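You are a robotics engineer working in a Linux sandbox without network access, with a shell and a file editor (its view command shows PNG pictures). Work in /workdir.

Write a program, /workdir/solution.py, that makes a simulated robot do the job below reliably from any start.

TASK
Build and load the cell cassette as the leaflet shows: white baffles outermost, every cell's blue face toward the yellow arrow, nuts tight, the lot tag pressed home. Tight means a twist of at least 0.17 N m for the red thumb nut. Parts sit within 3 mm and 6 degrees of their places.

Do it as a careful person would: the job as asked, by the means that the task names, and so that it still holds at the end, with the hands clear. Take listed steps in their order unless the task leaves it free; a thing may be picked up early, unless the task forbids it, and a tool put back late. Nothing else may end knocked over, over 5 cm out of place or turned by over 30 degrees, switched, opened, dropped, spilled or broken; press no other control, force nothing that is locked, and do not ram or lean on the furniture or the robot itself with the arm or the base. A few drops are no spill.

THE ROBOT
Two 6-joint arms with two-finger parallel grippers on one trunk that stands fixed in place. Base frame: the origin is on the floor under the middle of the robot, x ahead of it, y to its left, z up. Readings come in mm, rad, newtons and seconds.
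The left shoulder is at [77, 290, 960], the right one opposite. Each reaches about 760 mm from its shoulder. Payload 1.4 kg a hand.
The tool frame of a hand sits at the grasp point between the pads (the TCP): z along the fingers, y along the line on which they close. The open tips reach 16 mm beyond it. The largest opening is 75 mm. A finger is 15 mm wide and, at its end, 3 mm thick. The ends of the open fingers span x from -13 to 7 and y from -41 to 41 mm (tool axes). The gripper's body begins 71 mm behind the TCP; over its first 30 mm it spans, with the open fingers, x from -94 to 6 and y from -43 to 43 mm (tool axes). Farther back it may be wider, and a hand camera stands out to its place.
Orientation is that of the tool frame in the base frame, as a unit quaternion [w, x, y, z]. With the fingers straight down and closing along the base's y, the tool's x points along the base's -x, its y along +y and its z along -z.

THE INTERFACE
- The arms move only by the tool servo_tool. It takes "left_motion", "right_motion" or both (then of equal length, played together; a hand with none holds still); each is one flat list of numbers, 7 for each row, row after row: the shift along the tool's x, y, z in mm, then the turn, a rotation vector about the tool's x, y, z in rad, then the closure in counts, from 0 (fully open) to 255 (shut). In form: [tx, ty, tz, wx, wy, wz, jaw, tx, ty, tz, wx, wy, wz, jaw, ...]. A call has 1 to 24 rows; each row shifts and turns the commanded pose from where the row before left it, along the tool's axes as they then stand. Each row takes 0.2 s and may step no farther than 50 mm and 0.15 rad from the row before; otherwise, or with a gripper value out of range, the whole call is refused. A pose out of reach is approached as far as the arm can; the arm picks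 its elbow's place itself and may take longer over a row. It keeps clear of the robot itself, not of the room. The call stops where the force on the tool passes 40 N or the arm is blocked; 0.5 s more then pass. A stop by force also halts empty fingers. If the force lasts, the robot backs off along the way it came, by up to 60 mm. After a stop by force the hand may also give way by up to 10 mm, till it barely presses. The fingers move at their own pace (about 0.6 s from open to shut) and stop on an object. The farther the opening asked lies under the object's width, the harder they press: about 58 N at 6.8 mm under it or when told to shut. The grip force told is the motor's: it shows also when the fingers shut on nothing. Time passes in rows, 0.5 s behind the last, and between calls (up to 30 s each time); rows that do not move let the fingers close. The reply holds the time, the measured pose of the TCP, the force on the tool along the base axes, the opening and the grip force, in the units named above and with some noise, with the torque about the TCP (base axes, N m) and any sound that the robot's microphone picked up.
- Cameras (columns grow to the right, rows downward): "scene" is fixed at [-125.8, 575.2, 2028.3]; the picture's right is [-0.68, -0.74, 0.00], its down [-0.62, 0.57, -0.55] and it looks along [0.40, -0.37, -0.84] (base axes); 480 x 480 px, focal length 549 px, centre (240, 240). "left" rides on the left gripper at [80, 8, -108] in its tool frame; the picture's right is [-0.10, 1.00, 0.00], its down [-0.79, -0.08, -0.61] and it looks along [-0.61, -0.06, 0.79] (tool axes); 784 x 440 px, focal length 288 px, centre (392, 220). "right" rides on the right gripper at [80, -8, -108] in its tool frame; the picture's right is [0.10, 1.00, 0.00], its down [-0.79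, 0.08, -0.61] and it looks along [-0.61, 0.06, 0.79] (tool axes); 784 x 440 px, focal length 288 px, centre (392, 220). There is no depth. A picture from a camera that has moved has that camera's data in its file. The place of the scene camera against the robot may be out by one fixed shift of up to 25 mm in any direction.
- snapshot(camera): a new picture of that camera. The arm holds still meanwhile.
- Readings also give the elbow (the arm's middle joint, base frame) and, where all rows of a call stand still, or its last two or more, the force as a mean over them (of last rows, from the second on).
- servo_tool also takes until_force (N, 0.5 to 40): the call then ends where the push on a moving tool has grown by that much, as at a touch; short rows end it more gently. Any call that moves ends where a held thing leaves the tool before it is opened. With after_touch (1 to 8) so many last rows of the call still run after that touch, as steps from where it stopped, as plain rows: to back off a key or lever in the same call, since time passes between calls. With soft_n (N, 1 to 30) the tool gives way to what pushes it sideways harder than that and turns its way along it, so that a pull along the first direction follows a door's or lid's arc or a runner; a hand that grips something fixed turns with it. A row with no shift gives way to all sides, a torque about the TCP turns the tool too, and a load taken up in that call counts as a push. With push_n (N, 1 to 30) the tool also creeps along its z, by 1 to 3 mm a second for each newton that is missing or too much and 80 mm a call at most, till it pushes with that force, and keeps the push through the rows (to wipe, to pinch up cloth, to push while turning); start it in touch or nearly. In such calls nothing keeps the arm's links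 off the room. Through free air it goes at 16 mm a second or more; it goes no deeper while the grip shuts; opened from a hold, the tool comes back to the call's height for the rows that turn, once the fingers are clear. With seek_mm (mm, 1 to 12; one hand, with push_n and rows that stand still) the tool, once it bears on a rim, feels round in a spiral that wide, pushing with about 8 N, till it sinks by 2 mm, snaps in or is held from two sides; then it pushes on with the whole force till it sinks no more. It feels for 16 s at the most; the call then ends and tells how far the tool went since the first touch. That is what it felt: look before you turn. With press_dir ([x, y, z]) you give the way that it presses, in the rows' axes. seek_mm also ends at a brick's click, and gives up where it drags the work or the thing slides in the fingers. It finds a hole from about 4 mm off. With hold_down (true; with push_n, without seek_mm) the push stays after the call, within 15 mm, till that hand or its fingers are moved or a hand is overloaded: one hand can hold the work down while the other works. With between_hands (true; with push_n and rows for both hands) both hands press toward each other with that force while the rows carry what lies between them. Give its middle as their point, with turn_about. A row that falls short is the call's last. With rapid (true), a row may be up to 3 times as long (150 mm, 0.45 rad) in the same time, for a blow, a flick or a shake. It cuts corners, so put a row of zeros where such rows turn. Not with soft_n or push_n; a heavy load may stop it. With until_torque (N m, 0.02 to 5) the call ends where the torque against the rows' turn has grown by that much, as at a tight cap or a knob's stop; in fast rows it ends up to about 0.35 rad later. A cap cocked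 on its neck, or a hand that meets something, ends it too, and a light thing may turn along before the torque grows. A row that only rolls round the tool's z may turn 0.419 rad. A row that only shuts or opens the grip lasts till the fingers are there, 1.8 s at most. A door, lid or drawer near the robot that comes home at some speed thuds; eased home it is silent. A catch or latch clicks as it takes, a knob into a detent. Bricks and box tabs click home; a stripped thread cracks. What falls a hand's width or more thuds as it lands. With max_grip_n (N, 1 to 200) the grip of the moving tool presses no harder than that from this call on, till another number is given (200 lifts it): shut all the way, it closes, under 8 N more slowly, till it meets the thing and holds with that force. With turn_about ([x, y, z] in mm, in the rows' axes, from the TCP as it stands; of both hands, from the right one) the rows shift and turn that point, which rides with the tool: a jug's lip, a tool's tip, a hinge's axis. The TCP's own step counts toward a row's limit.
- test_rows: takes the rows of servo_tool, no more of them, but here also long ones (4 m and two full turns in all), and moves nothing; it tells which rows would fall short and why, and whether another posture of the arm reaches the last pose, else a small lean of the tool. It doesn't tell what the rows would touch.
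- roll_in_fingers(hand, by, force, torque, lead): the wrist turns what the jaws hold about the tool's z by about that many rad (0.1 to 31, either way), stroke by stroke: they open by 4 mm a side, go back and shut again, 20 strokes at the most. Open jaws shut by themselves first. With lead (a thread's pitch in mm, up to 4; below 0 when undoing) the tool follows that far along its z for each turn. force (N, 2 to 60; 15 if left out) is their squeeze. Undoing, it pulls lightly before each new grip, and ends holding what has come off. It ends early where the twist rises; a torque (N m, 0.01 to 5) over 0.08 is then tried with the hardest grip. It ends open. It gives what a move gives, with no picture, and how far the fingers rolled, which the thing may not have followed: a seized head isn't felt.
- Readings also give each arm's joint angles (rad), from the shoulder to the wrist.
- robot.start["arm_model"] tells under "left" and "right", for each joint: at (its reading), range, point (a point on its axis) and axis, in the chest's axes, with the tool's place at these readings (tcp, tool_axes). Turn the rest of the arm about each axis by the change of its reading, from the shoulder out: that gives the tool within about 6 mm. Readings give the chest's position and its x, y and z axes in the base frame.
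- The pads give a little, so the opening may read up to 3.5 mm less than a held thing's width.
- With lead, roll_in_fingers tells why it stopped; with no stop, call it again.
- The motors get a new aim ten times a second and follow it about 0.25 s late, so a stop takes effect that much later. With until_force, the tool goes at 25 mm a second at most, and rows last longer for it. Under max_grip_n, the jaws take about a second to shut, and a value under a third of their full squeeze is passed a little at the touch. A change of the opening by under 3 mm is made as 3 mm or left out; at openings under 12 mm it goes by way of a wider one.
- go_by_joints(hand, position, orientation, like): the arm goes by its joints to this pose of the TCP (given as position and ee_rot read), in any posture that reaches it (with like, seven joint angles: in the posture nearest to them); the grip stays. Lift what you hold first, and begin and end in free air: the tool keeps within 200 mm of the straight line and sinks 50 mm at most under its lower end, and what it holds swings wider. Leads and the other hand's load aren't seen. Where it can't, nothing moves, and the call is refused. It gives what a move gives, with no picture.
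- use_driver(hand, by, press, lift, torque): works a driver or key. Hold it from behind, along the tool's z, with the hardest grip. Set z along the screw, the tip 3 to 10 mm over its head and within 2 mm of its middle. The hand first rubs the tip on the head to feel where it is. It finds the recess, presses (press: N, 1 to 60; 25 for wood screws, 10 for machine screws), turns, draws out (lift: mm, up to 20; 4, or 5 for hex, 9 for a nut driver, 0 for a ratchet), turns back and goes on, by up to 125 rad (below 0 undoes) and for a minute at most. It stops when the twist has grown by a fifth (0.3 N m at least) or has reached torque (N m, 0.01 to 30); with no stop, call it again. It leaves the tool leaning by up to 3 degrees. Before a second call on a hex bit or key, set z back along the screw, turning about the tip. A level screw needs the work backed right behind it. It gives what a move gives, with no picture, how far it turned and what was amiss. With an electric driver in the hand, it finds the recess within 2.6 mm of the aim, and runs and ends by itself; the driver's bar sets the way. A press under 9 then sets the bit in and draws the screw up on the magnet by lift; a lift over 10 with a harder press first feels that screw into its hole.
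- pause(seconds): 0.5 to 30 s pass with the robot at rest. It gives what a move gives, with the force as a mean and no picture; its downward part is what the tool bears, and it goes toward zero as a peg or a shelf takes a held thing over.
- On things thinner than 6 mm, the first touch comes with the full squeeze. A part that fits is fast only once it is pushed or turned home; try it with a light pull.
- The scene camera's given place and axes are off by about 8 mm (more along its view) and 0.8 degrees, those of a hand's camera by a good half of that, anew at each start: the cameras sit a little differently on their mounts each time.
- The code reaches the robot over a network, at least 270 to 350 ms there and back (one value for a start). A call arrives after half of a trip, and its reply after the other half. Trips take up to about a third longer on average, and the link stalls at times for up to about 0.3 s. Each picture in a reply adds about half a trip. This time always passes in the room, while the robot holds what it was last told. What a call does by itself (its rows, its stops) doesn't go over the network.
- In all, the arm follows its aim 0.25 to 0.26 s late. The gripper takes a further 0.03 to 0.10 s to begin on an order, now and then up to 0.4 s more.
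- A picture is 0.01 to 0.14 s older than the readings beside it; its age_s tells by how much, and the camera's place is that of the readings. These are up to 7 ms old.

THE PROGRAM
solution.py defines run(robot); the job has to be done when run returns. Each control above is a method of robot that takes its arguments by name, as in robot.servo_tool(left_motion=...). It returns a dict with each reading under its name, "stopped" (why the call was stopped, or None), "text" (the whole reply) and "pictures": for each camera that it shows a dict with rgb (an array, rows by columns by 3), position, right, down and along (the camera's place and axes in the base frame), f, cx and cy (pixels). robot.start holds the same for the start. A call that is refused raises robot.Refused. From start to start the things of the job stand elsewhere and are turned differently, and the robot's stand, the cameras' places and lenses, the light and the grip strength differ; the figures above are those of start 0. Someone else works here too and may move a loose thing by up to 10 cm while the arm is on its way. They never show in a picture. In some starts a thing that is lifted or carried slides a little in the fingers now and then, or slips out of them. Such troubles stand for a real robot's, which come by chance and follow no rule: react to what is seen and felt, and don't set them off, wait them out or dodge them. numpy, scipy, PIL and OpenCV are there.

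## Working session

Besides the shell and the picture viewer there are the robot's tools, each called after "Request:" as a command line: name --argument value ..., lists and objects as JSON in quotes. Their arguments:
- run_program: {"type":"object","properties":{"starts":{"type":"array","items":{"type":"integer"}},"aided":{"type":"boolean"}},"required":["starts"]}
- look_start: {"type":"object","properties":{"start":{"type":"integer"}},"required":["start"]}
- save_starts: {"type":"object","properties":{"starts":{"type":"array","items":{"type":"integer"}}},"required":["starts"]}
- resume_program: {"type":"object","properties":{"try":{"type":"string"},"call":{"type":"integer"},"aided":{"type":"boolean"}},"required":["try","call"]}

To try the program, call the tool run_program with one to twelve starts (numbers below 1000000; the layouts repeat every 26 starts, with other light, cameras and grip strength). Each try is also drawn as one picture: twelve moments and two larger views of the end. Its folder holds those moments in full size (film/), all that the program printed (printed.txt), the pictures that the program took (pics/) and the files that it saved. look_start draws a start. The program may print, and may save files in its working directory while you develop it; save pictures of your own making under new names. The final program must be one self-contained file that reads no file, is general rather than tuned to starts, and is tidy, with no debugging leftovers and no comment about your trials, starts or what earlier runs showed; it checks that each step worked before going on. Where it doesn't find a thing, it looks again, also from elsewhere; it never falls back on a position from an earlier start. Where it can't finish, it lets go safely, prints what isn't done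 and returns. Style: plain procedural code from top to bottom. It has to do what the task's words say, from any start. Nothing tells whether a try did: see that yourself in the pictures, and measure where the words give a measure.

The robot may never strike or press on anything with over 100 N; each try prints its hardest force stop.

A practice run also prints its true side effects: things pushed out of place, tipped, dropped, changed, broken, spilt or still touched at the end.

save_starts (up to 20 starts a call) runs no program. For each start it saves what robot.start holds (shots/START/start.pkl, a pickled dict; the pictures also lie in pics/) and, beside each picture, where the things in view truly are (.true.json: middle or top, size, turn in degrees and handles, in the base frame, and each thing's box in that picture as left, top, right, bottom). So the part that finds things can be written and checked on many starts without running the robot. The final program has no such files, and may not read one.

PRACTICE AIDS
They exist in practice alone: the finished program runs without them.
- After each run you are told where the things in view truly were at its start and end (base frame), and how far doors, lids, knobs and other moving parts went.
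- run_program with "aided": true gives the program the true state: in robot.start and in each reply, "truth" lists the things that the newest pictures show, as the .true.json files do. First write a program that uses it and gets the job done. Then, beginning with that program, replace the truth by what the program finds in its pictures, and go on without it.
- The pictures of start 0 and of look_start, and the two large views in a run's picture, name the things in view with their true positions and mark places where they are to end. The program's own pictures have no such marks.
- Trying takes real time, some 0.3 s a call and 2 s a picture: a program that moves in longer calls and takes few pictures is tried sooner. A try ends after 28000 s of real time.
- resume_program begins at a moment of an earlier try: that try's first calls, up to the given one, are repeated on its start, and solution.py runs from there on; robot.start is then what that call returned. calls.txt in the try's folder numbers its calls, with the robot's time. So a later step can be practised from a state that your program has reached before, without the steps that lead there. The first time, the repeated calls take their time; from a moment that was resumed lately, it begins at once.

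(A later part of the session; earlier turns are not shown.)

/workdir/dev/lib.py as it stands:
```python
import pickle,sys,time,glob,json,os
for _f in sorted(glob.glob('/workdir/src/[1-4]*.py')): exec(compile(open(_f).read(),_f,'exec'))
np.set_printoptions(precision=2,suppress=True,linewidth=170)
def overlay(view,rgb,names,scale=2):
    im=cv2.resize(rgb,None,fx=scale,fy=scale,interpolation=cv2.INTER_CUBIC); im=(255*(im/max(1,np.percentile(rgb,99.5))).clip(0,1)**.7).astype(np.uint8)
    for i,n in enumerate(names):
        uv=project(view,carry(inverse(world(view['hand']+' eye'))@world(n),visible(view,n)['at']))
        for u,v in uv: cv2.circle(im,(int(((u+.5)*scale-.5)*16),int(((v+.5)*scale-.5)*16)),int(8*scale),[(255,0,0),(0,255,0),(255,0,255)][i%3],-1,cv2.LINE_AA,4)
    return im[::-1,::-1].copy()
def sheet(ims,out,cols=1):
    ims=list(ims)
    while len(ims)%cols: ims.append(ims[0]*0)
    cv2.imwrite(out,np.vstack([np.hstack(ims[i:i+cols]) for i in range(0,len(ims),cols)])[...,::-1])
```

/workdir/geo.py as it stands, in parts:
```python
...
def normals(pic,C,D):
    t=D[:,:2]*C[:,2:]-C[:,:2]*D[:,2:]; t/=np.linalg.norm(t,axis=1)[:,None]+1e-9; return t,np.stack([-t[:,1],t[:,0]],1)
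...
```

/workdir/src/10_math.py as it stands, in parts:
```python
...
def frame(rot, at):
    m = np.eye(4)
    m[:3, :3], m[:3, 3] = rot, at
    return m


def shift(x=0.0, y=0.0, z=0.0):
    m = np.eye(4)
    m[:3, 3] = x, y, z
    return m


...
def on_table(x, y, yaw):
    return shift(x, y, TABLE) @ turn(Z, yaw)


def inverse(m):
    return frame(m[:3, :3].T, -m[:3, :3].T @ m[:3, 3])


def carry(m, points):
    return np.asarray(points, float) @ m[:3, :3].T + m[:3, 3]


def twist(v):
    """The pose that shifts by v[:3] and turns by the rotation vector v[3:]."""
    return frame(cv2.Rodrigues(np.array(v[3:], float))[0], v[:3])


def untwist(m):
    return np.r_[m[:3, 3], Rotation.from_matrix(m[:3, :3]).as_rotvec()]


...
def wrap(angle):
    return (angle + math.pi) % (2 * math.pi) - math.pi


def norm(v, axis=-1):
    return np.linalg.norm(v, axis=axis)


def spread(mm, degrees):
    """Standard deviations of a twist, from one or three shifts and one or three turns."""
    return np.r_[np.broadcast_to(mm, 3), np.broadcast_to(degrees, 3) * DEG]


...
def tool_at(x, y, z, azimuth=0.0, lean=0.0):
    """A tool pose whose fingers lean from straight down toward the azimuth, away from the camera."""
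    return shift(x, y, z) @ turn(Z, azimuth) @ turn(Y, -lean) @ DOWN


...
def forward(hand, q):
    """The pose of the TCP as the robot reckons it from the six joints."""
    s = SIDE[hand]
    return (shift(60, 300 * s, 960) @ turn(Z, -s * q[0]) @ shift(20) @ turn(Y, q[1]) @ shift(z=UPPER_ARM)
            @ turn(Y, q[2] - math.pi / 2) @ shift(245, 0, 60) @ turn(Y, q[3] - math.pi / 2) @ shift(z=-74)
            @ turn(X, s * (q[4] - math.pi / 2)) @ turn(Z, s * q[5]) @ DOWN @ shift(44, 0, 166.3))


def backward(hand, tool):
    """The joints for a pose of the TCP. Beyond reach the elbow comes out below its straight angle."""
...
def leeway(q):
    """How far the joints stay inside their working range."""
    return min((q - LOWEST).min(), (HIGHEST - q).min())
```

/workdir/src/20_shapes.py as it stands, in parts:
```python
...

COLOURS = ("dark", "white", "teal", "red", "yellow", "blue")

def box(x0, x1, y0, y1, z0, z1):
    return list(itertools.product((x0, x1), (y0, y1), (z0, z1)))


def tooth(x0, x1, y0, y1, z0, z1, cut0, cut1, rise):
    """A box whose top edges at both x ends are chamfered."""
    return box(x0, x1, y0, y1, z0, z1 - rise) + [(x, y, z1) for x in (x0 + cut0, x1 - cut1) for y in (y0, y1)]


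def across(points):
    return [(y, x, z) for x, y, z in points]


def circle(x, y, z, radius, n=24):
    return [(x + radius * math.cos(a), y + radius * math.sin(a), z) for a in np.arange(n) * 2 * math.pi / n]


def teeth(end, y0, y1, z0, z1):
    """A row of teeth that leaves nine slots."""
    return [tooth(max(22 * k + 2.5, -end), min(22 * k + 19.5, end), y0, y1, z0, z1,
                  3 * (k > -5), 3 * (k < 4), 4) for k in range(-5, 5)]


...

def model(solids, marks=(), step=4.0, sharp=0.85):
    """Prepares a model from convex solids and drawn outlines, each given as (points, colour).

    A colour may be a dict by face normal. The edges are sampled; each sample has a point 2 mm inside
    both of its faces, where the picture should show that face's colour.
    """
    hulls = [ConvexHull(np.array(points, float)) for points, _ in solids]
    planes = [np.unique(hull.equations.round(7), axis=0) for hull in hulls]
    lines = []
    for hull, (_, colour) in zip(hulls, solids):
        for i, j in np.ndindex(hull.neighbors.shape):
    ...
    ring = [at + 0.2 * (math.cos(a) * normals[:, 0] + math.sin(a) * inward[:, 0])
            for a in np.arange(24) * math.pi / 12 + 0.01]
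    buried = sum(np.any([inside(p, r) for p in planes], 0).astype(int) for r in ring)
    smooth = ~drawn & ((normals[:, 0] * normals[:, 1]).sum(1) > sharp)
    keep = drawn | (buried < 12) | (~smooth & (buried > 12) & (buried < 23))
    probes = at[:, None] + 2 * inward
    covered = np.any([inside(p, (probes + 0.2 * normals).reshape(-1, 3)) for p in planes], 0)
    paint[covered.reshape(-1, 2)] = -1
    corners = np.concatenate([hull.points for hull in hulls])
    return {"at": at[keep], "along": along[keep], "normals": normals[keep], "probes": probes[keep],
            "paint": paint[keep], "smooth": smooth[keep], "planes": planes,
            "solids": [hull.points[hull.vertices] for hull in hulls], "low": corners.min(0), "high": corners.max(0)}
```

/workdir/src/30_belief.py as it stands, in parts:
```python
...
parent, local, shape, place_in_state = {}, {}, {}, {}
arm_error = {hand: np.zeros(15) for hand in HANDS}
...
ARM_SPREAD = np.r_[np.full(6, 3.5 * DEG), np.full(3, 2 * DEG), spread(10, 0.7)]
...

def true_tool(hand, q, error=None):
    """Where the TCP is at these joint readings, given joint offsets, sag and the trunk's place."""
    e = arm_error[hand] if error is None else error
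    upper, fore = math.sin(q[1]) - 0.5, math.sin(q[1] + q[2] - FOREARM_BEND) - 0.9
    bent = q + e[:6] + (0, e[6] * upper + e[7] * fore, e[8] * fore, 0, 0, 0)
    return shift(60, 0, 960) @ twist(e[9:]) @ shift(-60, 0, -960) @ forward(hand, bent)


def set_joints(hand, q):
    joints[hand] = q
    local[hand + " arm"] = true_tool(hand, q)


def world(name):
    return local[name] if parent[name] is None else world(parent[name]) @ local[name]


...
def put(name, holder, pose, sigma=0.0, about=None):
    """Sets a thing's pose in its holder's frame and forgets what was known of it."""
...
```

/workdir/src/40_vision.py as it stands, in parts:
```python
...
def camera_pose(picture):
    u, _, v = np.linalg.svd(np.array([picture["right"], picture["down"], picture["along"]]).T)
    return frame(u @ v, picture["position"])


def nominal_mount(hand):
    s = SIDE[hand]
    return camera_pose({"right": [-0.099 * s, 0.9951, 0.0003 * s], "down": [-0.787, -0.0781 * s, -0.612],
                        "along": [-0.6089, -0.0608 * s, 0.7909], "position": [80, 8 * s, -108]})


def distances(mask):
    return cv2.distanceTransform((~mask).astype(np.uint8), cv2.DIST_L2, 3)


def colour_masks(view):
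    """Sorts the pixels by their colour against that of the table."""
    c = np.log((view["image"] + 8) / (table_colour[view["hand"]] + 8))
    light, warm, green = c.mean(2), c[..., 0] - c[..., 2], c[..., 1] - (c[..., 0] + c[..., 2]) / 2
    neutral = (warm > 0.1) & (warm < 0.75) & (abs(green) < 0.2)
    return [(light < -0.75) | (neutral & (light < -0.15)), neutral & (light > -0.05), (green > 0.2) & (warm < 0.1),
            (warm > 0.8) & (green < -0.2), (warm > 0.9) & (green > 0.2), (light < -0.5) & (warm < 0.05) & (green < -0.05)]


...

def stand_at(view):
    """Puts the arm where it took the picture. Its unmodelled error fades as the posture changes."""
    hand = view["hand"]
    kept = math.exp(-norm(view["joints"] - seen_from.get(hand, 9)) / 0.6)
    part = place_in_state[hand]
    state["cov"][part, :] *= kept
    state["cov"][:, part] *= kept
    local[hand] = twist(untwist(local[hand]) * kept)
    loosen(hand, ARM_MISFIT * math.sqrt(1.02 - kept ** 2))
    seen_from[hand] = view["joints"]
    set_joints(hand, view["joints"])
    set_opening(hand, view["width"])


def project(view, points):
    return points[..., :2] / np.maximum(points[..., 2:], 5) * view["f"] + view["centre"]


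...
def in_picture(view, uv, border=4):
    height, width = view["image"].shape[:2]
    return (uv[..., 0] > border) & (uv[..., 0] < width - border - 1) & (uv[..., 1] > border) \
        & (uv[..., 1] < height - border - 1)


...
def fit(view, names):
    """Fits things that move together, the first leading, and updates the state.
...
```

View /workdir/v/m.png

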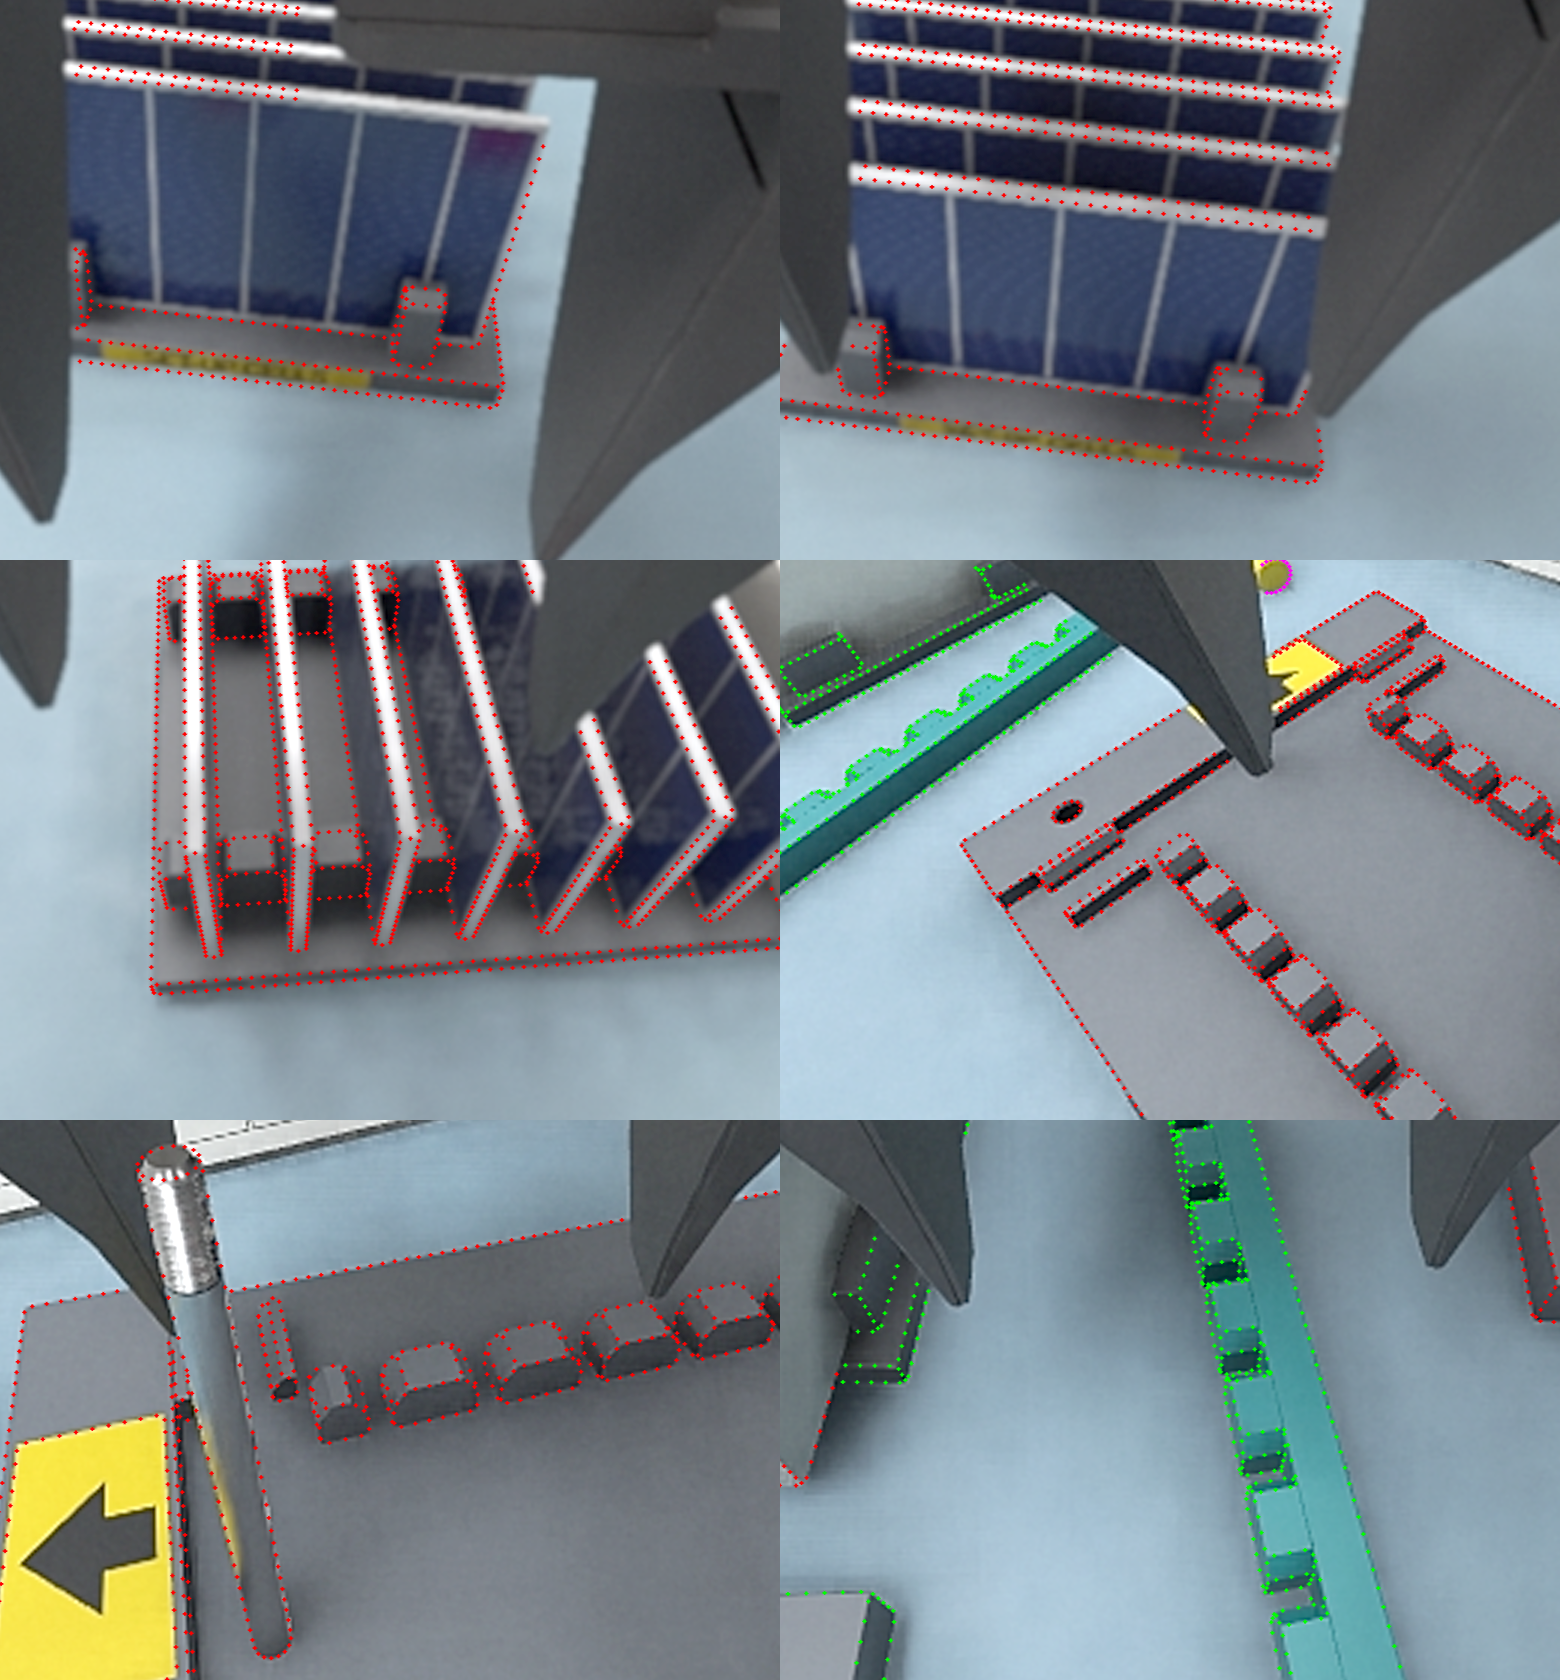

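```bash
cd /workdir && cat > t8.py <<'E'
exec(open('dev/lib.py').read())
def rp(r,h):
    w,x,y,z=r[h+'_ee_rot']; return frame(Rotation.from_quat([x,y,z,w]).as_matrix(),r[h+'_position'])
E=[];F=[]
for f in glob.glob('runs/012_start*/log.pkl'):
    for s in pickle.load(open(f,'rb')):
        h=s['cam']; a=rp(s['read'],h); b=camera_pose(s)@inverse(nominal_mount(h)); c=forward(h,np.array(s['read'][h+'_joint angles'])[[0,1,3,4,5,6]])
        E.append(untwist(inverse(a)@b)*[1,1,1,1e3,1e3,1e3]);F.append(untwist(inverse(c)@b)*[1,1,1,1e3,1e3,1e3])
print(np.mean(E,0),np.std(E,0)); print(np.mean(F,0),np.std(F,0))
print({k:v for k,v in s.items() if k not in('rgb','read','truth')}); print(s['read'])
q=np.array([.3,.7,1.3,.9,1.2,.8])
for h in HANDS: print(backward(h,forward(h,q)))
E
python3 t8.py; cat exp/e4.py
```

```text
[-0.37  0.11  0.44 -0.01 -0.59  0.09] [1.07 0.7  0.45 1.25 1.52 1.81]
[-0.34  0.11  0.45  0.14 -0.49 -0.03] [1.08 0.69 0.49 1.24 1.29 1.98]
{'position': array([ 361.8, -227.6, 1016.8]), 'right': array([-0.26,  0.96, -0.04]), 'down': array([0.44, 0.15, 0.88]), 'along': array([ 0.86,  0.21, -0.47]), 'f': 288.2, 'cx': 392.0, 'cy': 220.0, 'age_s': 0.044, 'cam': 'right'}
{'stopped': None, 'text': "time_s: 34.1\nleft_position: [327.6, 517.6, 959.1]\nleft_ee_rot: [-0.002, 0.214, 0.977, 0.002]\nleft_ft_force: [-1.2, -0.7, -0.5]\nleft_moment: [0.03, 0.01, 0.0]\nleft_grip_width: 0.0\nleft_gripper_force: 37.1\nleft_joint angles: [-0.571, 0.367, 0.0, 1.473, 1.302, 1.578, -1.004]\nleft_elbow: [156.0, 361.9, 1206.2]\nright_position: [476.5, -199.3, 952.0]\nright_ee_rot: [0.211, -0.084, 0.974, 0.021]\nright_ft_force: [-0.9, 0.1, -0.5]\nright_moment: [0.03, 0.04, 0.0]\nright_grip_width: 0.0\nright_gripper_force: 37.5\nright_joint angles: [0.239, 0.377, 0.0, 1.499, 0.838, 1.593, 0.061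]\nright_elbow: [174.0, -272.1, 1205.1]\nright joints allow a turn about the tool's z of: [2.094, -2.094]\nchest position: [-0.0, 0.0, 960.0]\nchest axes: [[1.0, 0.0, 0.0], [0.0, 1.0, 0.0], [0.0, 0.0, 1.0]]", 'time_s': 34.1, 'left_position': [327.6, 517.6, 959.1], 'left_ee_rot': [-0.002, 0.214, 0.977, 0.002], 'left_ft_force': [-1.2, -0.7, -0.5], 'left_moment': [0.03, 0.01, 0.0], 'left_grip_width': 0.0, 'left_gripper_force': 37.1, 'left_joint angles': [-0.571, 0.367, 0.0, 1.473, 1.302, 1.578, -1.004], 'left_elbow': [156.0, 361.9, 1206.2], 'right_position': [476.5, -199.3, 952.0], 'right_ee_rot': [0.211, -0.084, 0.974, 0.021], 'right_ft_force': [-0.9, 0.1, -0.5], 'right_moment': [0.03, 0.04, 0.0], 'right_grip_width': 0.0, 'right_gripper_force': 37.5, 'right_joint angles': [0.239, 0.377, 0.0, 1.499, 0.838, 1.593, 0.061], 'right_elbow': [174.0, -272.1, 1205.1], "right joints allow a turn about the tool's z of": [2.094, -2.094], 'chest position': [-0.0, 0.0, 960.0], 'chest axes': [[1.0, 0.0, 0.0], [0.0, 1.0, 0.0], [0.0, 0.0, 1.0]], 'truth': [{'name': 'cassette base', 'centre': [487.0, 18.0, 790.0], 'size': [286.0, 168.0, 101.0], 'yaw': 89.0, 'tilt': 0, 'foot_top_z': [740.0, 841.0]}, {'name': 'end plate', 'centre': [581.0, 435.0, 781.0], 'size': [12.0, 168.0, 66.0], 'yaw': -108.0, 'tilt': 0, 'foot_top_z': [748.0, 814.0]}, {'name': 'side comb', 'centre': [656.0, 98.0, 747.0], 'size': [248.0, 18.0, 14.0], 'yaw': -99.0, 'tilt': 0, 'foot_top_z': [740.0, 754.0]}, {'name': 'end plate', 'centre': [564.0, 384.0, 781.0], 'size': [12.0, 168.0, 66.0], 'yaw': -108.0, 'tilt': 0, 'foot_top_z': [748.0, 814.0]}, {'name': 'side comb', 'centre': [526.0, 275.0, 747.0], 'size': [248.0, 18.0, 14.0], 'yaw': -177.0, 'tilt': 0, 'foot_top_z': [740.0, 754.0]}, {'name': 'baffle plate', 'centre': [499.0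, -239.0, 780.0], 'size': [128.0, 4.0, 64.0], 'yaw': -74.0, 'tilt': 0, 'foot_top_z': [748.0, 812.0]}, {'name': 'half-cut solar cell', 'centre': [351.0, -282.0, 780.0], 'size': [128.0, 4.0, 64.0], 'yaw': -74.0, 'tilt': 0, 'foot_top_z': [748.0, 812.0]}, {'name': 'half-cut solar cell', 'centre': [372.0, -276.0, 780.0], 'size': [128.0, 4.0, 64.0], 'yaw': -74.0, 'tilt': 0, 'foot_top_z': [748.0, 812.0]}, {'name': 'half-cut solar cell', 'centre': [393.0, -270.0, 780.0], 'size': [128.0, 4.0, 64.0], 'yaw': -74.0, 'tilt': 0, 'foot_top_z': [748.0, 812.0]}, {'name': 'half-cut solar cell', 'centre': [414.0, -264.0, 780.0], 'size': [128.0, 4.0, 64.0], 'yaw': -74.0, 'tilt': 0, 'foot_top_z': [748.0, 812.0]}, {'name': 'half-cut solar cell', 'centre': [435.0, -258.0, 780.0], 'size': [128.0, 4.0, 64.0], 'yaw': -74.0, 'tilt': 0, 'foot_top_z': [748.0, 812.0]}, {'name': 'half-cut solar cell', 'centre': [456.0, -251.0, 780.0], 'size': [128.0, 4.0, 64.0], 'yaw': -74.0, 'tilt': 0, 'foot_top_z': [748.0, 812.0]}, {'name': 'half-cut solar cell', 'centre': [478.0, -245.0, 780.0], 'size': [128.0, 4.0, 64.0], 'yaw': -74.0, 'tilt': 0, 'foot_top_z': [748.0, 812.0]}, {'name': 'baffle plate', 'centre': [520.0, -233.0, 780.0], 'size': [128.0, 4.0, 64.0], 'yaw': -74.0, 'tilt': 0, 'foot_top_z': [748.0, 812.0]}, {'name': 'locking bar', 'centre': [335.0, 75.0, 745.0], 'size': [256.0, 22.0, 10.0], 'yaw': -95.0, 'tilt': 0, 'foot_top_z': [740.0, 750.0]}, {'name': 'red thumb nut', 'centre': [636.0, -129.0, 747.0], 'size': [25.0, 25.0, 14.0], 'yaw': -36.0, 'tilt': 0, 'foot_top_z': [740.0, 754.0]}]}
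[0.3 0.7 1.3 0.9 1.2 0.8]
[0.3 0.7 1.3 0.9 1.2 0.8]
def run(robot):
    x=X(robot); h='left'; rng=np.random.default_rng(1); L=[]
    def go(path,tag,**kw):
        p0,R0=x.cmd[h]; rows=[]; qc=ik(h,p0,R0)[0]
        if abs(path[0]-qc).max()>.04 and tag!='rand1': path=[(path[0]+qc)/2]+path
        for q in path:
            p,R=fk(h,q); rows+=list(R0.T@(p-p0))+list(Rot.from_matrix(R0.T@R).as_rotvec())+[0]; p0,R0=p,R
        try: r=robot.servo_tool(left_motion=[float(v) for v in rows],**kw)
        except robot.Refused: return
        x.cmd[h]=(p0,R0)
        q=ik(h,r[h+'_position'],q2R(r[h+'_ee_rot']))[0]
        L.append((tag,np.array(path),q,joints(r,h),r[h+'_ft_force'],r['time_s'],r['stopped'])); return q
    for p,az,lean in (((450,110,880),0,-25),((420,330,850),0,0)):
        x.move(h,p,Rt(az,lean)); q0=ik(h,p,Rt(az,lean))[0]
        for v in list(range(0,30,3))+list(range(30,-30,-3))+list(range(-30,31,3)): go([q0+v*1e-3],'stair')
        qc=q0+.03
        for k in range(24):
            q1=q0+rng.uniform(-.03,.03,6); n=(1,3,8)[k%3]
            go([qc+(q1-qc)*(i+1)/n for i in range(n)],'rand%d'%n); qc=q1
        B=np.array([5,15,11,8,8,6])*1e-3
        for k in range(18):
            q1=q0+rng.uniform(-.03,.03,6); A=(1.5,2.2,1.5)[k%3]; m=(1,1,2)[k%3]; n=12//m
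            go([q1]*2+[q1+B*A*(-1)**i*(1-i/n) for i in range(n) for _ in range(m)]+[q1],'dith%d'%(k%3))
    pickle.dump(L,open('log.pkl','wb'))
```

```bash
cd /workdir && cat > t8.py <<'E'
exec(open('dev/lib.py').read())
def rp(r,h):
    w,x,y,z=r[h+'_ee_rot']; return frame(Rotation.from_quat([x,y,z,w]).as_matrix(),r[h+'_position'])
E=[]
for k in range(26):
    st=pickle.load(open(f'shots/{k}/start.pkl','rb'))
    for h in HANDS:
        E.append(untwist(inverse(rp(st,h))@camera_pose(st['pictures'][h])@inverse(nominal_mount(h)))*[1,1,1,1e3,1e3,1e3])
E=np.array(E);print(E[::2].mean(0),E[1::2].mean(0),E.std(0)); print(st['pictures'][h]['right'].tolist())
for f in glob.glob('runs/012_start*/log.pkl')[:2]:
    for s in pickle.load(open(f,'rb')):
        h=s['cam']; a=rp(s['read'],h); b=camera_pose(s)@inverse(nominal_mount(h))
        print(h,untwist(inverse(a)@b)*[1,1,1,1e3,1e3,1e3])
log,S=pickle.load(open('runs/007_start0/log.pkl','rb'))
E=[untwist(inverse(rp(s['read'],s['cam']))@camera_pose(s)@inverse(nominal_mount(s['cam'])))*[1,1,1,1e3,1e3,1e3] for s in S if s['cam']!='scene']
print(np.mean(E,0),np.std(E,0))
E
python3 t8.py
```

```text
[ 0.02  0.03  0.55 -0.06 -0.43 -1.14] [-0.23  0.08  0.33  0.61 -0.21  1.46] [0.94 0.86 0.25 1.13 1.19 1.54]
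[-0.0919, 0.9957, -0.0138]
left [ 1.19  0.89  0.22 -0.26 -2.98 -2.62]
left [ 0.81  1.03  0.37 -0.23 -1.17 -3.14]
left [ 1.07  0.66  0.54 -0.7  -2.63 -1.46]
left [ 0.5   1.53 -0.23 -0.98 -2.96 -2.78]
right [-0.34  0.79  0.32  3.36 -1.39 -1.12]
right [-0.11  0.95 -0.02  1.24 -0.62  0.95]
right [-0.06  0.7  -0.04  1.44 -3.31  0.61]
right [-0.25  0.63  0.22  2.31 -2.91  0.75]
left [ 0.87 -0.87  0.42 -1.22 -1.21 -0.89]
left [ 1.67 -1.36  0.83 -0.95 -1.07 -0.07]
left [ 1.2  -2.03  0.74  1.   -2.64  1.05]
left [ 0.46 -1.83  0.23  1.41 -2.   -0.76]
right [ 0.4   0.13  0.26  2.21 -1.38  3.27]
right [ 0.57 -0.4   0.29  1.14 -0.35  3.53]
right [-0.43  0.49 -0.24  1.2  -3.95  1.94]
right [ 0.27 -0.6  -0.44  0.04 -2.62  1.83]
[-1.03  0.04  0.62  0.    0.05  0.41] [0.55 0.71 0.35 1.29 0.91 1.11]
```

```bash
cd /workdir && python3 - <<'E'
s=open('src/20_shapes.py').read()
s=s.replace('COLOURS = ("dark", "white", "teal", "red", "yellow", "blue")','COLOURS = ("dark", "white", "teal", "red", "yellow", "blue", "table")')
s=s.replace('''def tooth(''','''def slab(x, y, z0, z1):
    return box(-x, x, -y, y, z0, z1)


def tooth(''',1)
s=s.replace('''def teeth(end, y0, y1, z0, z1):
    """A row of teeth that leaves nine slots."""
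    return [tooth(max(22 * k + 2.5, -end), min(22 * k + 19.5, end), y0, y1, z0, z1,''','''def rod(x, radius, z0, z1, n=24):
    return circle(x, 0, z0, radius, n) + circle(x, 0, z1, radius, n)


def teeth(y0, y1, z0, z1):
    """A row of teeth that leaves nine slots."""
    return [tooth(max(22 * k + 2.5, -100), min(22 * k + 19.5, 100), y0, y1, z0, z1,''')
s=s.replace('''def model(solids, marks=(), step=4.0, sharp=0.85):
    """Prepares a model from convex solids and drawn outlines, each given as (points, colour).
''','''def skin(points, gap):
    """Points all over the surface of a convex solid, about a gap apart."""
    hull = ConvexHull(np.array(points, float))
    found = []
    for a, b, c in hull.points[hull.simplices]:
        n = math.ceil(max(norm(a - b), norm(b - c), norm(c - a)) / gap * 2)
        i, j = np.tril_indices(n + 1)
        found.append(a + np.outer(i / n, b - a) + np.outer(j / n, c - b))
    found = np.concatenate([hull.points] + found)
    return found[np.unique((found / gap).round(), axis=0, return_index=True)[1]]


def model(solids, marks=(), step=4.0, sharp=0.85):
    """Prepares a model from convex solids and drawn outlines, each given as (points, colour).
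''')
s=s.replace('''    corners = np.concatenate([hull.points for hull in hulls])
    return {"at": at[keep], "along": along[keep], "normals": normals[keep], "probes": probes[keep],
            "paint": paint[keep], "smooth": smooth[keep], "planes": planes,
            "solids": [hull.points[hull.vertices] for hull in hulls], "low": corners.min(0), "high": corners.max(0)}
''','''    boxes = np.array([(hull.min_bound, hull.max_bound) for hull in hulls])
    return {"at": at[keep], "along": along[keep], "normals": normals[keep], "probes": probes[keep],
            "paint": paint[keep], "smooth": smooth[keep], "planes": planes, "boxes": boxes,
            "low": boxes.min((0, 1)), "high": boxes.max((0, 1)), "solids": [hull.points for hull in hulls],
            "skin": np.concatenate([skin(hull.points, 2.5 * step) for hull in hulls])}


def base_model():
    solids = [(box(-156, 130, -84, 84, 0, 10), "dark"), (box(-156, -126, -84, 84, 10, 16), "dark")]
    for k in (-1, 1):
        solids += [(t, None) for t in teeth(35 * k, 45 * k, 10, 20)]
        solids.append((rod(STUD * k, 3, 10, STUD_TOP - 0.6, 16), None))
        for x in (-STUD, STUD):
            solids.append((tooth(x + 6.5, x + 11.5, 48 * k, 72 * k, 10, 16, 2.5, 0, 3), None))
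            solids.append((tooth(x - 11.5, x - 6.5, 48 * k, 72 * k, 10, 16, 0, 2.5, 3), None))
    label = [(-154, -5, 16.1), (-128, -5, 16.1), (-128, 45.4, 16.1), (-154, 45.4, 16.1)]
    return model(solids, [(label, "yellow"), (circle(*TAG_HOLE, 16.1, 4.4, 12), None)])


def finger_model(k):
    """A finger whose pad lies in the plane y = 0 and whose back is on the side k."""
    knuckle = [(9.2, 6.2 * k, -15.1), (9.2, 0, -15.1), (-20.9, 0, -7.4)]
    tip = [(8.2, 1.8 * k, 12.7), (8.2, 0, 12.7), (-3, 2 * k, 14.9), (-3, 0, 14.9), (-16.8, 0, -0.5), (-16.8, 3 * k, -0.5)]
    root = [(9.1, 22.1 * k, -52.8), (-50, 0, -52), (9.1, 22.1 * k, -61.7), (9.2, 0, -61.7), (-57, 0, -61.7),
            (-57, 22.1 * k, -61.7)]
    return model([(tip + knuckle, "dark"), (knuckle + root, "dark")], step=2, sharp=-2)


STUD, STUD_TOP, PITCH, TAG_HOLE = 114.0, 101.0, 22.0, (-141.3, -55.3)
UP, FRONT = (0, 0, 1), (-1, 0, 0)
MODELS = {
    "base": base_model(),
    "rack": model([(slab(104, 70, 0, 8), "dark")] + [(t, None) for k in (-1, 1) for t in teeth(40.5 * k, 50.5 * k, 8, 29)]),
    "stand": model([(slab(45, 60, 0, 8), "dark")] + [(box(x + 6.5 * i, x + 12.5 * i, 28 * k, 52 * k, 8, 23.5), "dark")
                                                     for x, i, k in itertools.product((-27, 27), (-1, 1), (-1, 1))]),
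    "block": model([(slab(18, 18, 0, 16), "dark")], [(circle(0, 0, 16.1, 4.9, 12), None)], step=3),
    "end plate": model([(solid, {UP: "white"}) for solid in (
        slab(6, 84, 0, 44), across(tooth(-65, 65, -6, 6, 44, 66, 2, 2, 3)), across(tooth(76, 84, -6, 6, 44, 66, 2, 0, 3)),
        across(tooth(-84, -76, -6, 6, 44, 66, 0, 2, 3)))], [(circle(0, 0, 66.1, 3.5, 12), None)], step=3),
    "comb": model([(solid, "teal") for solid in [box(-124, 124, -8.9, 0.9, 0, 14)] + teeth(0.9, 9, 0, 14)], step=3),
    "cell": model([(slab(2, 64, 0, 64), {UP: "white", FRONT: "blue"})], step=3),
    "baffle": model([(slab(2, 64, 0, 64), {UP: "white"})], step=3),
    "bar": model([(slab(128, 11, 0, 10), "dark")], [(circle(k * STUD, 0, 10.1, 3.8, 12), None) for k in (-1, 1)]),
    "nut": model([(rod(0, 12.5, 5, 14), "red")], [(circle(0, 0, 14.1, 3.3, 12), None)], step=3),
    "tag": model([(rod(0, 8.3, 0, 13), "yellow"), (rod(0, 3.8, -9, 0, 16) + circle(0, 0, -11, 2.4, 16), "yellow")], step=2),
}
''')
open('src/20_shapes.py','w').write(s)

s=open('src/30_belief.py').read()
s=s.replace('''def true_tool(hand, q, error=None):
    """Where the TCP is at these joint readings, given joint offsets, sag and the trunk's place."""
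    e = arm_error[hand] if error is None else error
    upper, fore = math.sin(q[1]) - 0.5, math.sin(q[1] + q[2] - FOREARM_BEND) - 0.9
    bent = q + e[:6] + (0, e[6] * upper + e[7] * fore, e[8] * fore, 0, 0, 0)
    return shift(60, 0, 960) @ twist(e[9:]) @ shift(-60, 0, -960) @ forward(hand, bent)
''','''def joint_error(q, e):
    """By how much the links stand off the joint readings q, through offsets and sag."""
    upper, fore = math.sin(q[1]) - 0.5, math.sin(q[1] + q[2] - FOREARM_BEND) - 0.9
    return e[:6] + (0, e[6] * upper + e[7] * fore, e[8] * fore, 0, 0, 0)


def trunk_error(e):
    return shift(60, 0, 960) @ twist(e[9:]) @ shift(-60, 0, -960)


def true_tool(hand, q, error=None):
    """Where the TCP truly is at these joint readings."""
    e = arm_error[hand] if error is None else error
    return trunk_error(e) @ forward(hand, q + joint_error(q, e))


def joints_for(hand, tool):
    """The joint readings at which the TCP is truly at this pose."""
    e = arm_error[hand]
    q = links = backward(hand, inverse(trunk_error(e)) @ tool @ inverse(local[hand]))
    for _ in range(3):
        q = links - joint_error(q, e)
    q[2] -= 5 * max(0.0, FOREARM_BEND + 0.08 - links[2])
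    return q
''')
s+='''

def kind(name):
    return name.rstrip(" 0123456789")


def add(name, holder, pose, sigma=0.0, body=None):
    shape[name] = body or MODELS[kind(name)]
    put(name, holder, pose, sigma)


def hand_over(name, holder, sigma):
    """Lets a thing ride on another holder, or on none, from where it is now."""
    put(name, holder, world(name) if holder is None else inverse(world(holder)) @ world(name), sigma)


def add_hand(hand, q):
    s = SIDE[hand]
    put(hand + " arm", None, np.eye(4), ARM_SPREAD)
    set_joints(hand, q)
    put(hand, hand + " arm", np.eye(4))
    put(hand + " eye", hand, nominal_mount(hand), spread((5, 5, 7), 0.6))
    add(hand + " finger a", hand, np.eye(4), body=finger_model(s))
    add(hand + " finger b", hand, np.eye(4), body=finger_model(-s))
    add(hand + " carriage", hand + " finger a", np.eye(4), body=model([(box(-50, 10, -37 * s, 23 * s, -77, -62), None)]))
    add(hand + " body", hand, np.eye(4), body=model([(box(-94, 9, -43, 43, -240, -73), None)], step=5))
    add(hand + " camera", hand + " eye", np.eye(4), body=model([(box(-12, 12, -70, 12, -26, 0), None)]))
'''
open('src/30_belief.py','w').write(s)
E
cat > t9.py <<'E'
import time;t0=time.time()
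exec(open('dev/lib.py').read())
print(time.time()-t0,{k:(len(m['at']),len(m['skin'])) for k,m in MODELS.items()})
for h in HANDS: add_hand(h,np.array([0,.5,1.5,1,1.57,0]))
print({k:len(m['skin']) for k,m in shape.items()})
B={'left':[],'right':[]}
def ease(hand,P,lift,azs,leans,offs):
    best=-9
    for az in azs:
        for l in leans:
            for o in offs:
                G=shift(*o)@tool_at(0,0,0,az*DEG,l*DEG)
                v=min(leeway(backward(hand,shift(z=d)@P@G)) for d in (0,lift))
                best=max(best,v)
    return best
L=(0,10,20,30,40)
for yaw in(-90,-75,-105,-60,-120):
  print('yaw',yaw,'  end R by left | far comb | cell L by right | nut vertical | bar')
  for y in(-40,0,40,80):
    out=[]
    for x in(360,400,440,480,520):
        W=on_table(x,y,yaw*DEG)
        a=ease('left',W@shift(114,0,10),97,(90,-90),L,[(0,0,56)])
        b=ease('left',W@shift(0,66,54),35,(0,180),L,[(0,0,15)])
        c=ease('right',W@shift(-88,0,10),72,(90,-90),L[:4],[(0,0,56)])
        d=min(ease(h,W@shift(k*114,0,86),20,range(0,360,30),(0,),[(0,0,15)]) for h,k in(('left',-1),('right',1)))
        e=max(ease(h,W@shift(0,0,76),30,(0,180),L,[(0,0,15)]) for h in HANDS)
        out.append(' '.join(f'{int(v*100):3d}' for v in(a,b,c,d,e)))
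    print(f'{y:4d}',' | '.join(out))
E
python3 t9.py
```

```text
0.7794539928436279 {'base': (2462, 1396), 'rack': (1244, 926), 'stand': (600, 330), 'block': (128, 66), 'end plate': (436, 620), 'comb': (742, 394), 'cell': (260, 190), 'baffle': (260, 190), 'bar': (312, 162), 'nut': (132, 42), 'tag': (320, 100)}
{'left finger a': 408, 'left finger b': 408, 'left carriage': 122, 'left body': 500, 'left camera': 94, 'right finger a': 408, 'right finger b': 408, 'right carriage': 122, 'right body': 500, 'right camera': 94}
yaw -90   end R by left | far comb | cell L by right | nut vertical | bar
 -40  39  82  66  43  86 |  22  79  64  38  84 | -23  54  58  28  81 | -39 -19  49  16  68 | -57 -48  -1  -2  53
   0  57  79  55  47  83 |  56  77  51  42  80 |  45  64  43  34  78 |   8  26  -5  24  69 | -32 -37 -37   8  52
  40  70  76  40  43  86 |  70  74  30  38  84 |  67  64 -22  28  81 |  55  43 -40  16  68 |  21 -28 -61  -2  53
  80  80  73 -18  37  90 |  81  72 -32  31  87 |  80  61 -48  22  80 |  75  44 -66   5  65 |  58 -22 -87  -9  50
yaw -75   end R by left | far comb | cell L by right | nut vertical | bar
 -40 -28  95  82  45  93 | -41  92  80  38  99 | -56  86  76  31  96 | -73  54  69  18  92 | -93 -20  51  -6  63
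   0  24  91  73  41  90 |   8  88  70  33  88 | -29  86  65  27  92 | -47  69  51  13  89 | -67  24   8  -3  78
  40  43  90  62  37  78 |  41  84  57  27  89 |  33  83  43  19  87 | -22  78  -3   8  85 | -42  41 -36 -28  82
  80  57  90  46  34  77 |  56  80  24  25  86 |  53  79 -24  13  83 |  41  76 -41 -10  81 | -20  51 -60 -35  80
yaw -105   end R by left | far comb | cell L by right | nut vertical | bar
 -40  71  65  47  37  78 |  69  47  43  27  89 |  54 -20  35  19  87 |  28 -48 -18   8  85 | -24 -80 -40 -28  82
   0  82  65  33  41  90 |  82  49  25  33  88 |  80  26 -21  27  92 |  65 -36 -40  13  89 |  39 -67 -62  -3  78
  40  89  63   8  45  93 |  92  49 -28  38  99 |  91  29 -45  31  96 |  87 -27 -65  18  92 |  70 -58 -87  -6  63
  80  76  55 -40  43  98 |  84  46 -55  37 103 |  96  28 -72  30  99 |  96 -19 -92  19  75 |  91 -50 -114   2  41
yaw -60   end R by left | far comb | cell L by right | nut vertical | bar
 -40 -60  99  83  40 100 | -71 104  92  31  93 | -89 105  88  23 110 | -108  83  82   9 103 | -131  50  74 -30  79
   0 -30  96  87  37  85 | -43  94  85  28  97 | -60 101  80  15  97 | -80  95  73   2 106 | -102  65  53 -29  93
  40   9  85  78  32  80 | -10  96  75  21  89 | -35  96  69   3  92 | -54  94  50 -15 101 | -76  76   9 -42  99
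  80  29  80  67  26  82 |  25  96  62  12  79 |  14  91  40  -4  93 | -31  90 -18 -32  96 | -53  83 -36 -57  94
yaw -120   end R by left | far comb | cell L by right | nut vertical | bar
 -40  93  30  26  32  80 |  92 -20  18  21  89 |  89 -48 -19   3  92 |  72 -79 -40 -15 101 |  50 -111 -64 -42  99
   0  89  34   6  37  85 |  98  11 -23  28  97 |  99 -34 -42  15  97 |  95 -64 -63   2 106 |  78 -94 -87 -29  93
  40  82  34 -32  40 100 |  80  17 -49  31  93 |  92 -21 -68  23 110 | 103 -48 -89   9 103 |  98 -78 -113 -30  79
  80  73  37 -61  42  94 |  84  24 -76  33 107 |  83   5 -95  20 108 |  90 -32 -117  14  87 | 105 -60 -141 -23  59
```

```bash
cd /workdir && python3 - <<'E'
s=open('src/40_vision.py').read()
a=s.index('def colour_masks'); b=s.index('def stand_at')
s=s[:a]+'''def learn_table_colour(view):
    """The bare table has the commonest of the bright colours in the work area."""
    spots = np.array(list(itertools.product(range(340, 640, 8), range(-480, 480, 8), [TABLE])))
    uv = project(view, carry(inverse(world(view["hand"] + " eye")), spots)).astype(int)
    uv = uv[in_picture(view, uv)]
    pixels = view["image"][uv[:, 1], uv[:, 0]]
    pixels = pixels[pixels[:, 1:].min(1) > 0.6 * np.percentile(pixels[:, 1:].min(1), 95)]
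    table_colour[view["hand"]] = np.median(pixels[pixels[:, 2] >= pixels[:, 0]], 0)


def colour_masks(view):
    """Sorts the pixels by their colour against that of the table, in the order of COLOURS."""
    c = np.log((view["image"] + 8) / (table_colour[view["hand"]] + 8))
    light, warm, green = c.mean(2), c[..., 0] - c[..., 2], c[..., 1] - (c[..., 0] + c[..., 2]) / 2
    neutral = (warm > 0.1) & (warm < 0.75) & (abs(green) < 0.2)
    return [(light < -0.75) | (neutral & (light < -0.15)), neutral & (light > -0.05), (green > 0.2) & (warm < 0.1),
            (warm > 0.8) & (green < -0.2), (warm > 0.9) & (green > 0.2), (light < -0.5) & (warm < 0.05) & (green < -0.05),
            (light > -0.45) & (light < 0.3) & (abs(warm) < 0.12) & (abs(green) < 0.07)]


def make_view(hand, picture, width):
    """Takes in a picture: the distance of each pixel to edges of eight directions and to each colour."""
    image = cv2.GaussianBlur(picture["rgb"].astype(np.float32), (0, 0), 0.7)
    view = {"hand": hand, "image": image, "width": width, "f": picture["f"],
            "centre": np.array([picture["cx"], picture["cy"]]) - 0.5,
            "joints": backward(hand, camera_pose(picture) @ inverse(nominal_mount(hand)))}
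    stand_at(view)
    if hand not in table_colour:
        learn_table_colour(view)
    view["floor"] = 0.35 * float(table_colour[hand].mean())
    scale = (1 / (cv2.blur(image.mean(2), (5, 5)) + view["floor"]))[..., None] / 4
    gx, gy = cv2.Sobel(image, cv2.CV_32F, 1, 0) * scale, cv2.Sobel(image, cv2.CV_32F, 0, 1) * scale
    view["faint"] = max(0.03, 3 * float(np.median(np.sqrt((gx ** 2 + gy ** 2).sum(2)))))
    edges = cv2.Canny((gx * 4000).astype(np.int16), (gy * 4000).astype(np.int16),
                      2400 * view["faint"], 4000 * view["faint"], L2gradient=True) > 0
    angle = np.arctan2(2 * (gx * gy).sum(2), (gx ** 2 - gy ** 2).sum(2))[edges]
    maps = []
    for k in range(8):
        alike = edges.copy()
        alike[edges] = abs(wrap(angle - k * math.pi / 4)) < 0.75
        maps.append(distances(alike))
    view["maps"] = np.array(maps + [distances(mask) for mask in colour_masks(view)])
    return view


'''+s[b:]
open('src/40_vision.py','w').write(s)
E
cat >> dev/lib.py <<'E'
def reset(st):
    for d in(parent,local,shape,place_in_state,joints,seen_from,table_colour): d.clear()
    state['cov']=np.zeros((0,0)); out=[]
    for h in HANDS:
        arm_error[h]=np.zeros(15); add_hand(h,np.array(st[h+'_joint angles'])[[0,1,3,4,5,6]])
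    for h in HANDS:
        v=make_view(h,st['pictures'][h],75.); out.append((v,fit(v,[h+' finger a',h+' finger b'])))
    return out
def start(k): return pickle.load(open(f'/workdir/shots/{k%26}/start.pkl','rb'))
PAL=np.array([(70,70,70),(255,255,255),(0,200,150),(255,0,0),(255,255,0),(0,0,255),(150,200,230)],np.uint8)
def maskpic(v):
    im=np.zeros(v['image'].shape,np.uint8)
    for i in(0,6,1,5,2,3,4): im[v['maps'][8+i]==0]=PAL[i]
    return im[::-1,::-1]
E
cat > t9.py <<'E'
exec(open('dev/lib.py').read())
ims=[]
for k in (0,3,8,11,13,14,15,22):
    o=reset(start(k)); print(k,[table_colour[h].round() for h in HANDS],[round(x[0],2) for v,r in o for x in r.values()])
    S=pickle.load(open(f'runs/012_start{k}/log.pkl','rb'))
    for i in (1,6):
        s=S[i]; v=make_view(s['cam'],s,0.); ims+=[cv2.resize(x,None,fx=.5,fy=.5,interpolation=cv2.INTER_AREA) for x in(s['rgb'][::-1,::-1].copy(),maskpic(v).copy())]
sheet(ims,'v/m.png',4)
E
python3 t9.py
```

```text
0 [array([116., 145., 162.], dtype=float32), array([132., 156., 168.], dtype=float32)] [0.0, 0.0, 0.0, 0.0]
3 [array([123., 148., 152.], dtype=float32), array([127., 162., 171.], dtype=float32)] [0.0, 0.0, 0.0, 0.0]
8 [array([166., 210., 230.], dtype=float32), array([159., 194., 212.], dtype=float32)] [0.0, 0.0, 0.0, 0.0]
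11 [array([101., 136., 158.], dtype=float32), array([106., 123., 131.], dtype=float32)] [0.0, 0.0, 0.0, 0.0]
13 [array([101., 127., 133.], dtype=float32), array([125., 153., 155.], dtype=float32)] [0.0, 0.0, 0.0, 0.0]
14 [array([131., 156., 162.], dtype=float32), array([128., 153., 161.], dtype=float32)] [0.0, 0.0, 0.0, 0.0]
15 [array([101., 124., 131.], dtype=float32), array([127., 156., 165.], dtype=float32)] [0.0, 0.0, 0.0, 0.0]
22 [array([118., 139., 143.], dtype=float32), array([141., 173., 179.], dtype=float32)] [0.0, 0.0, 0.0, 0.0]
```

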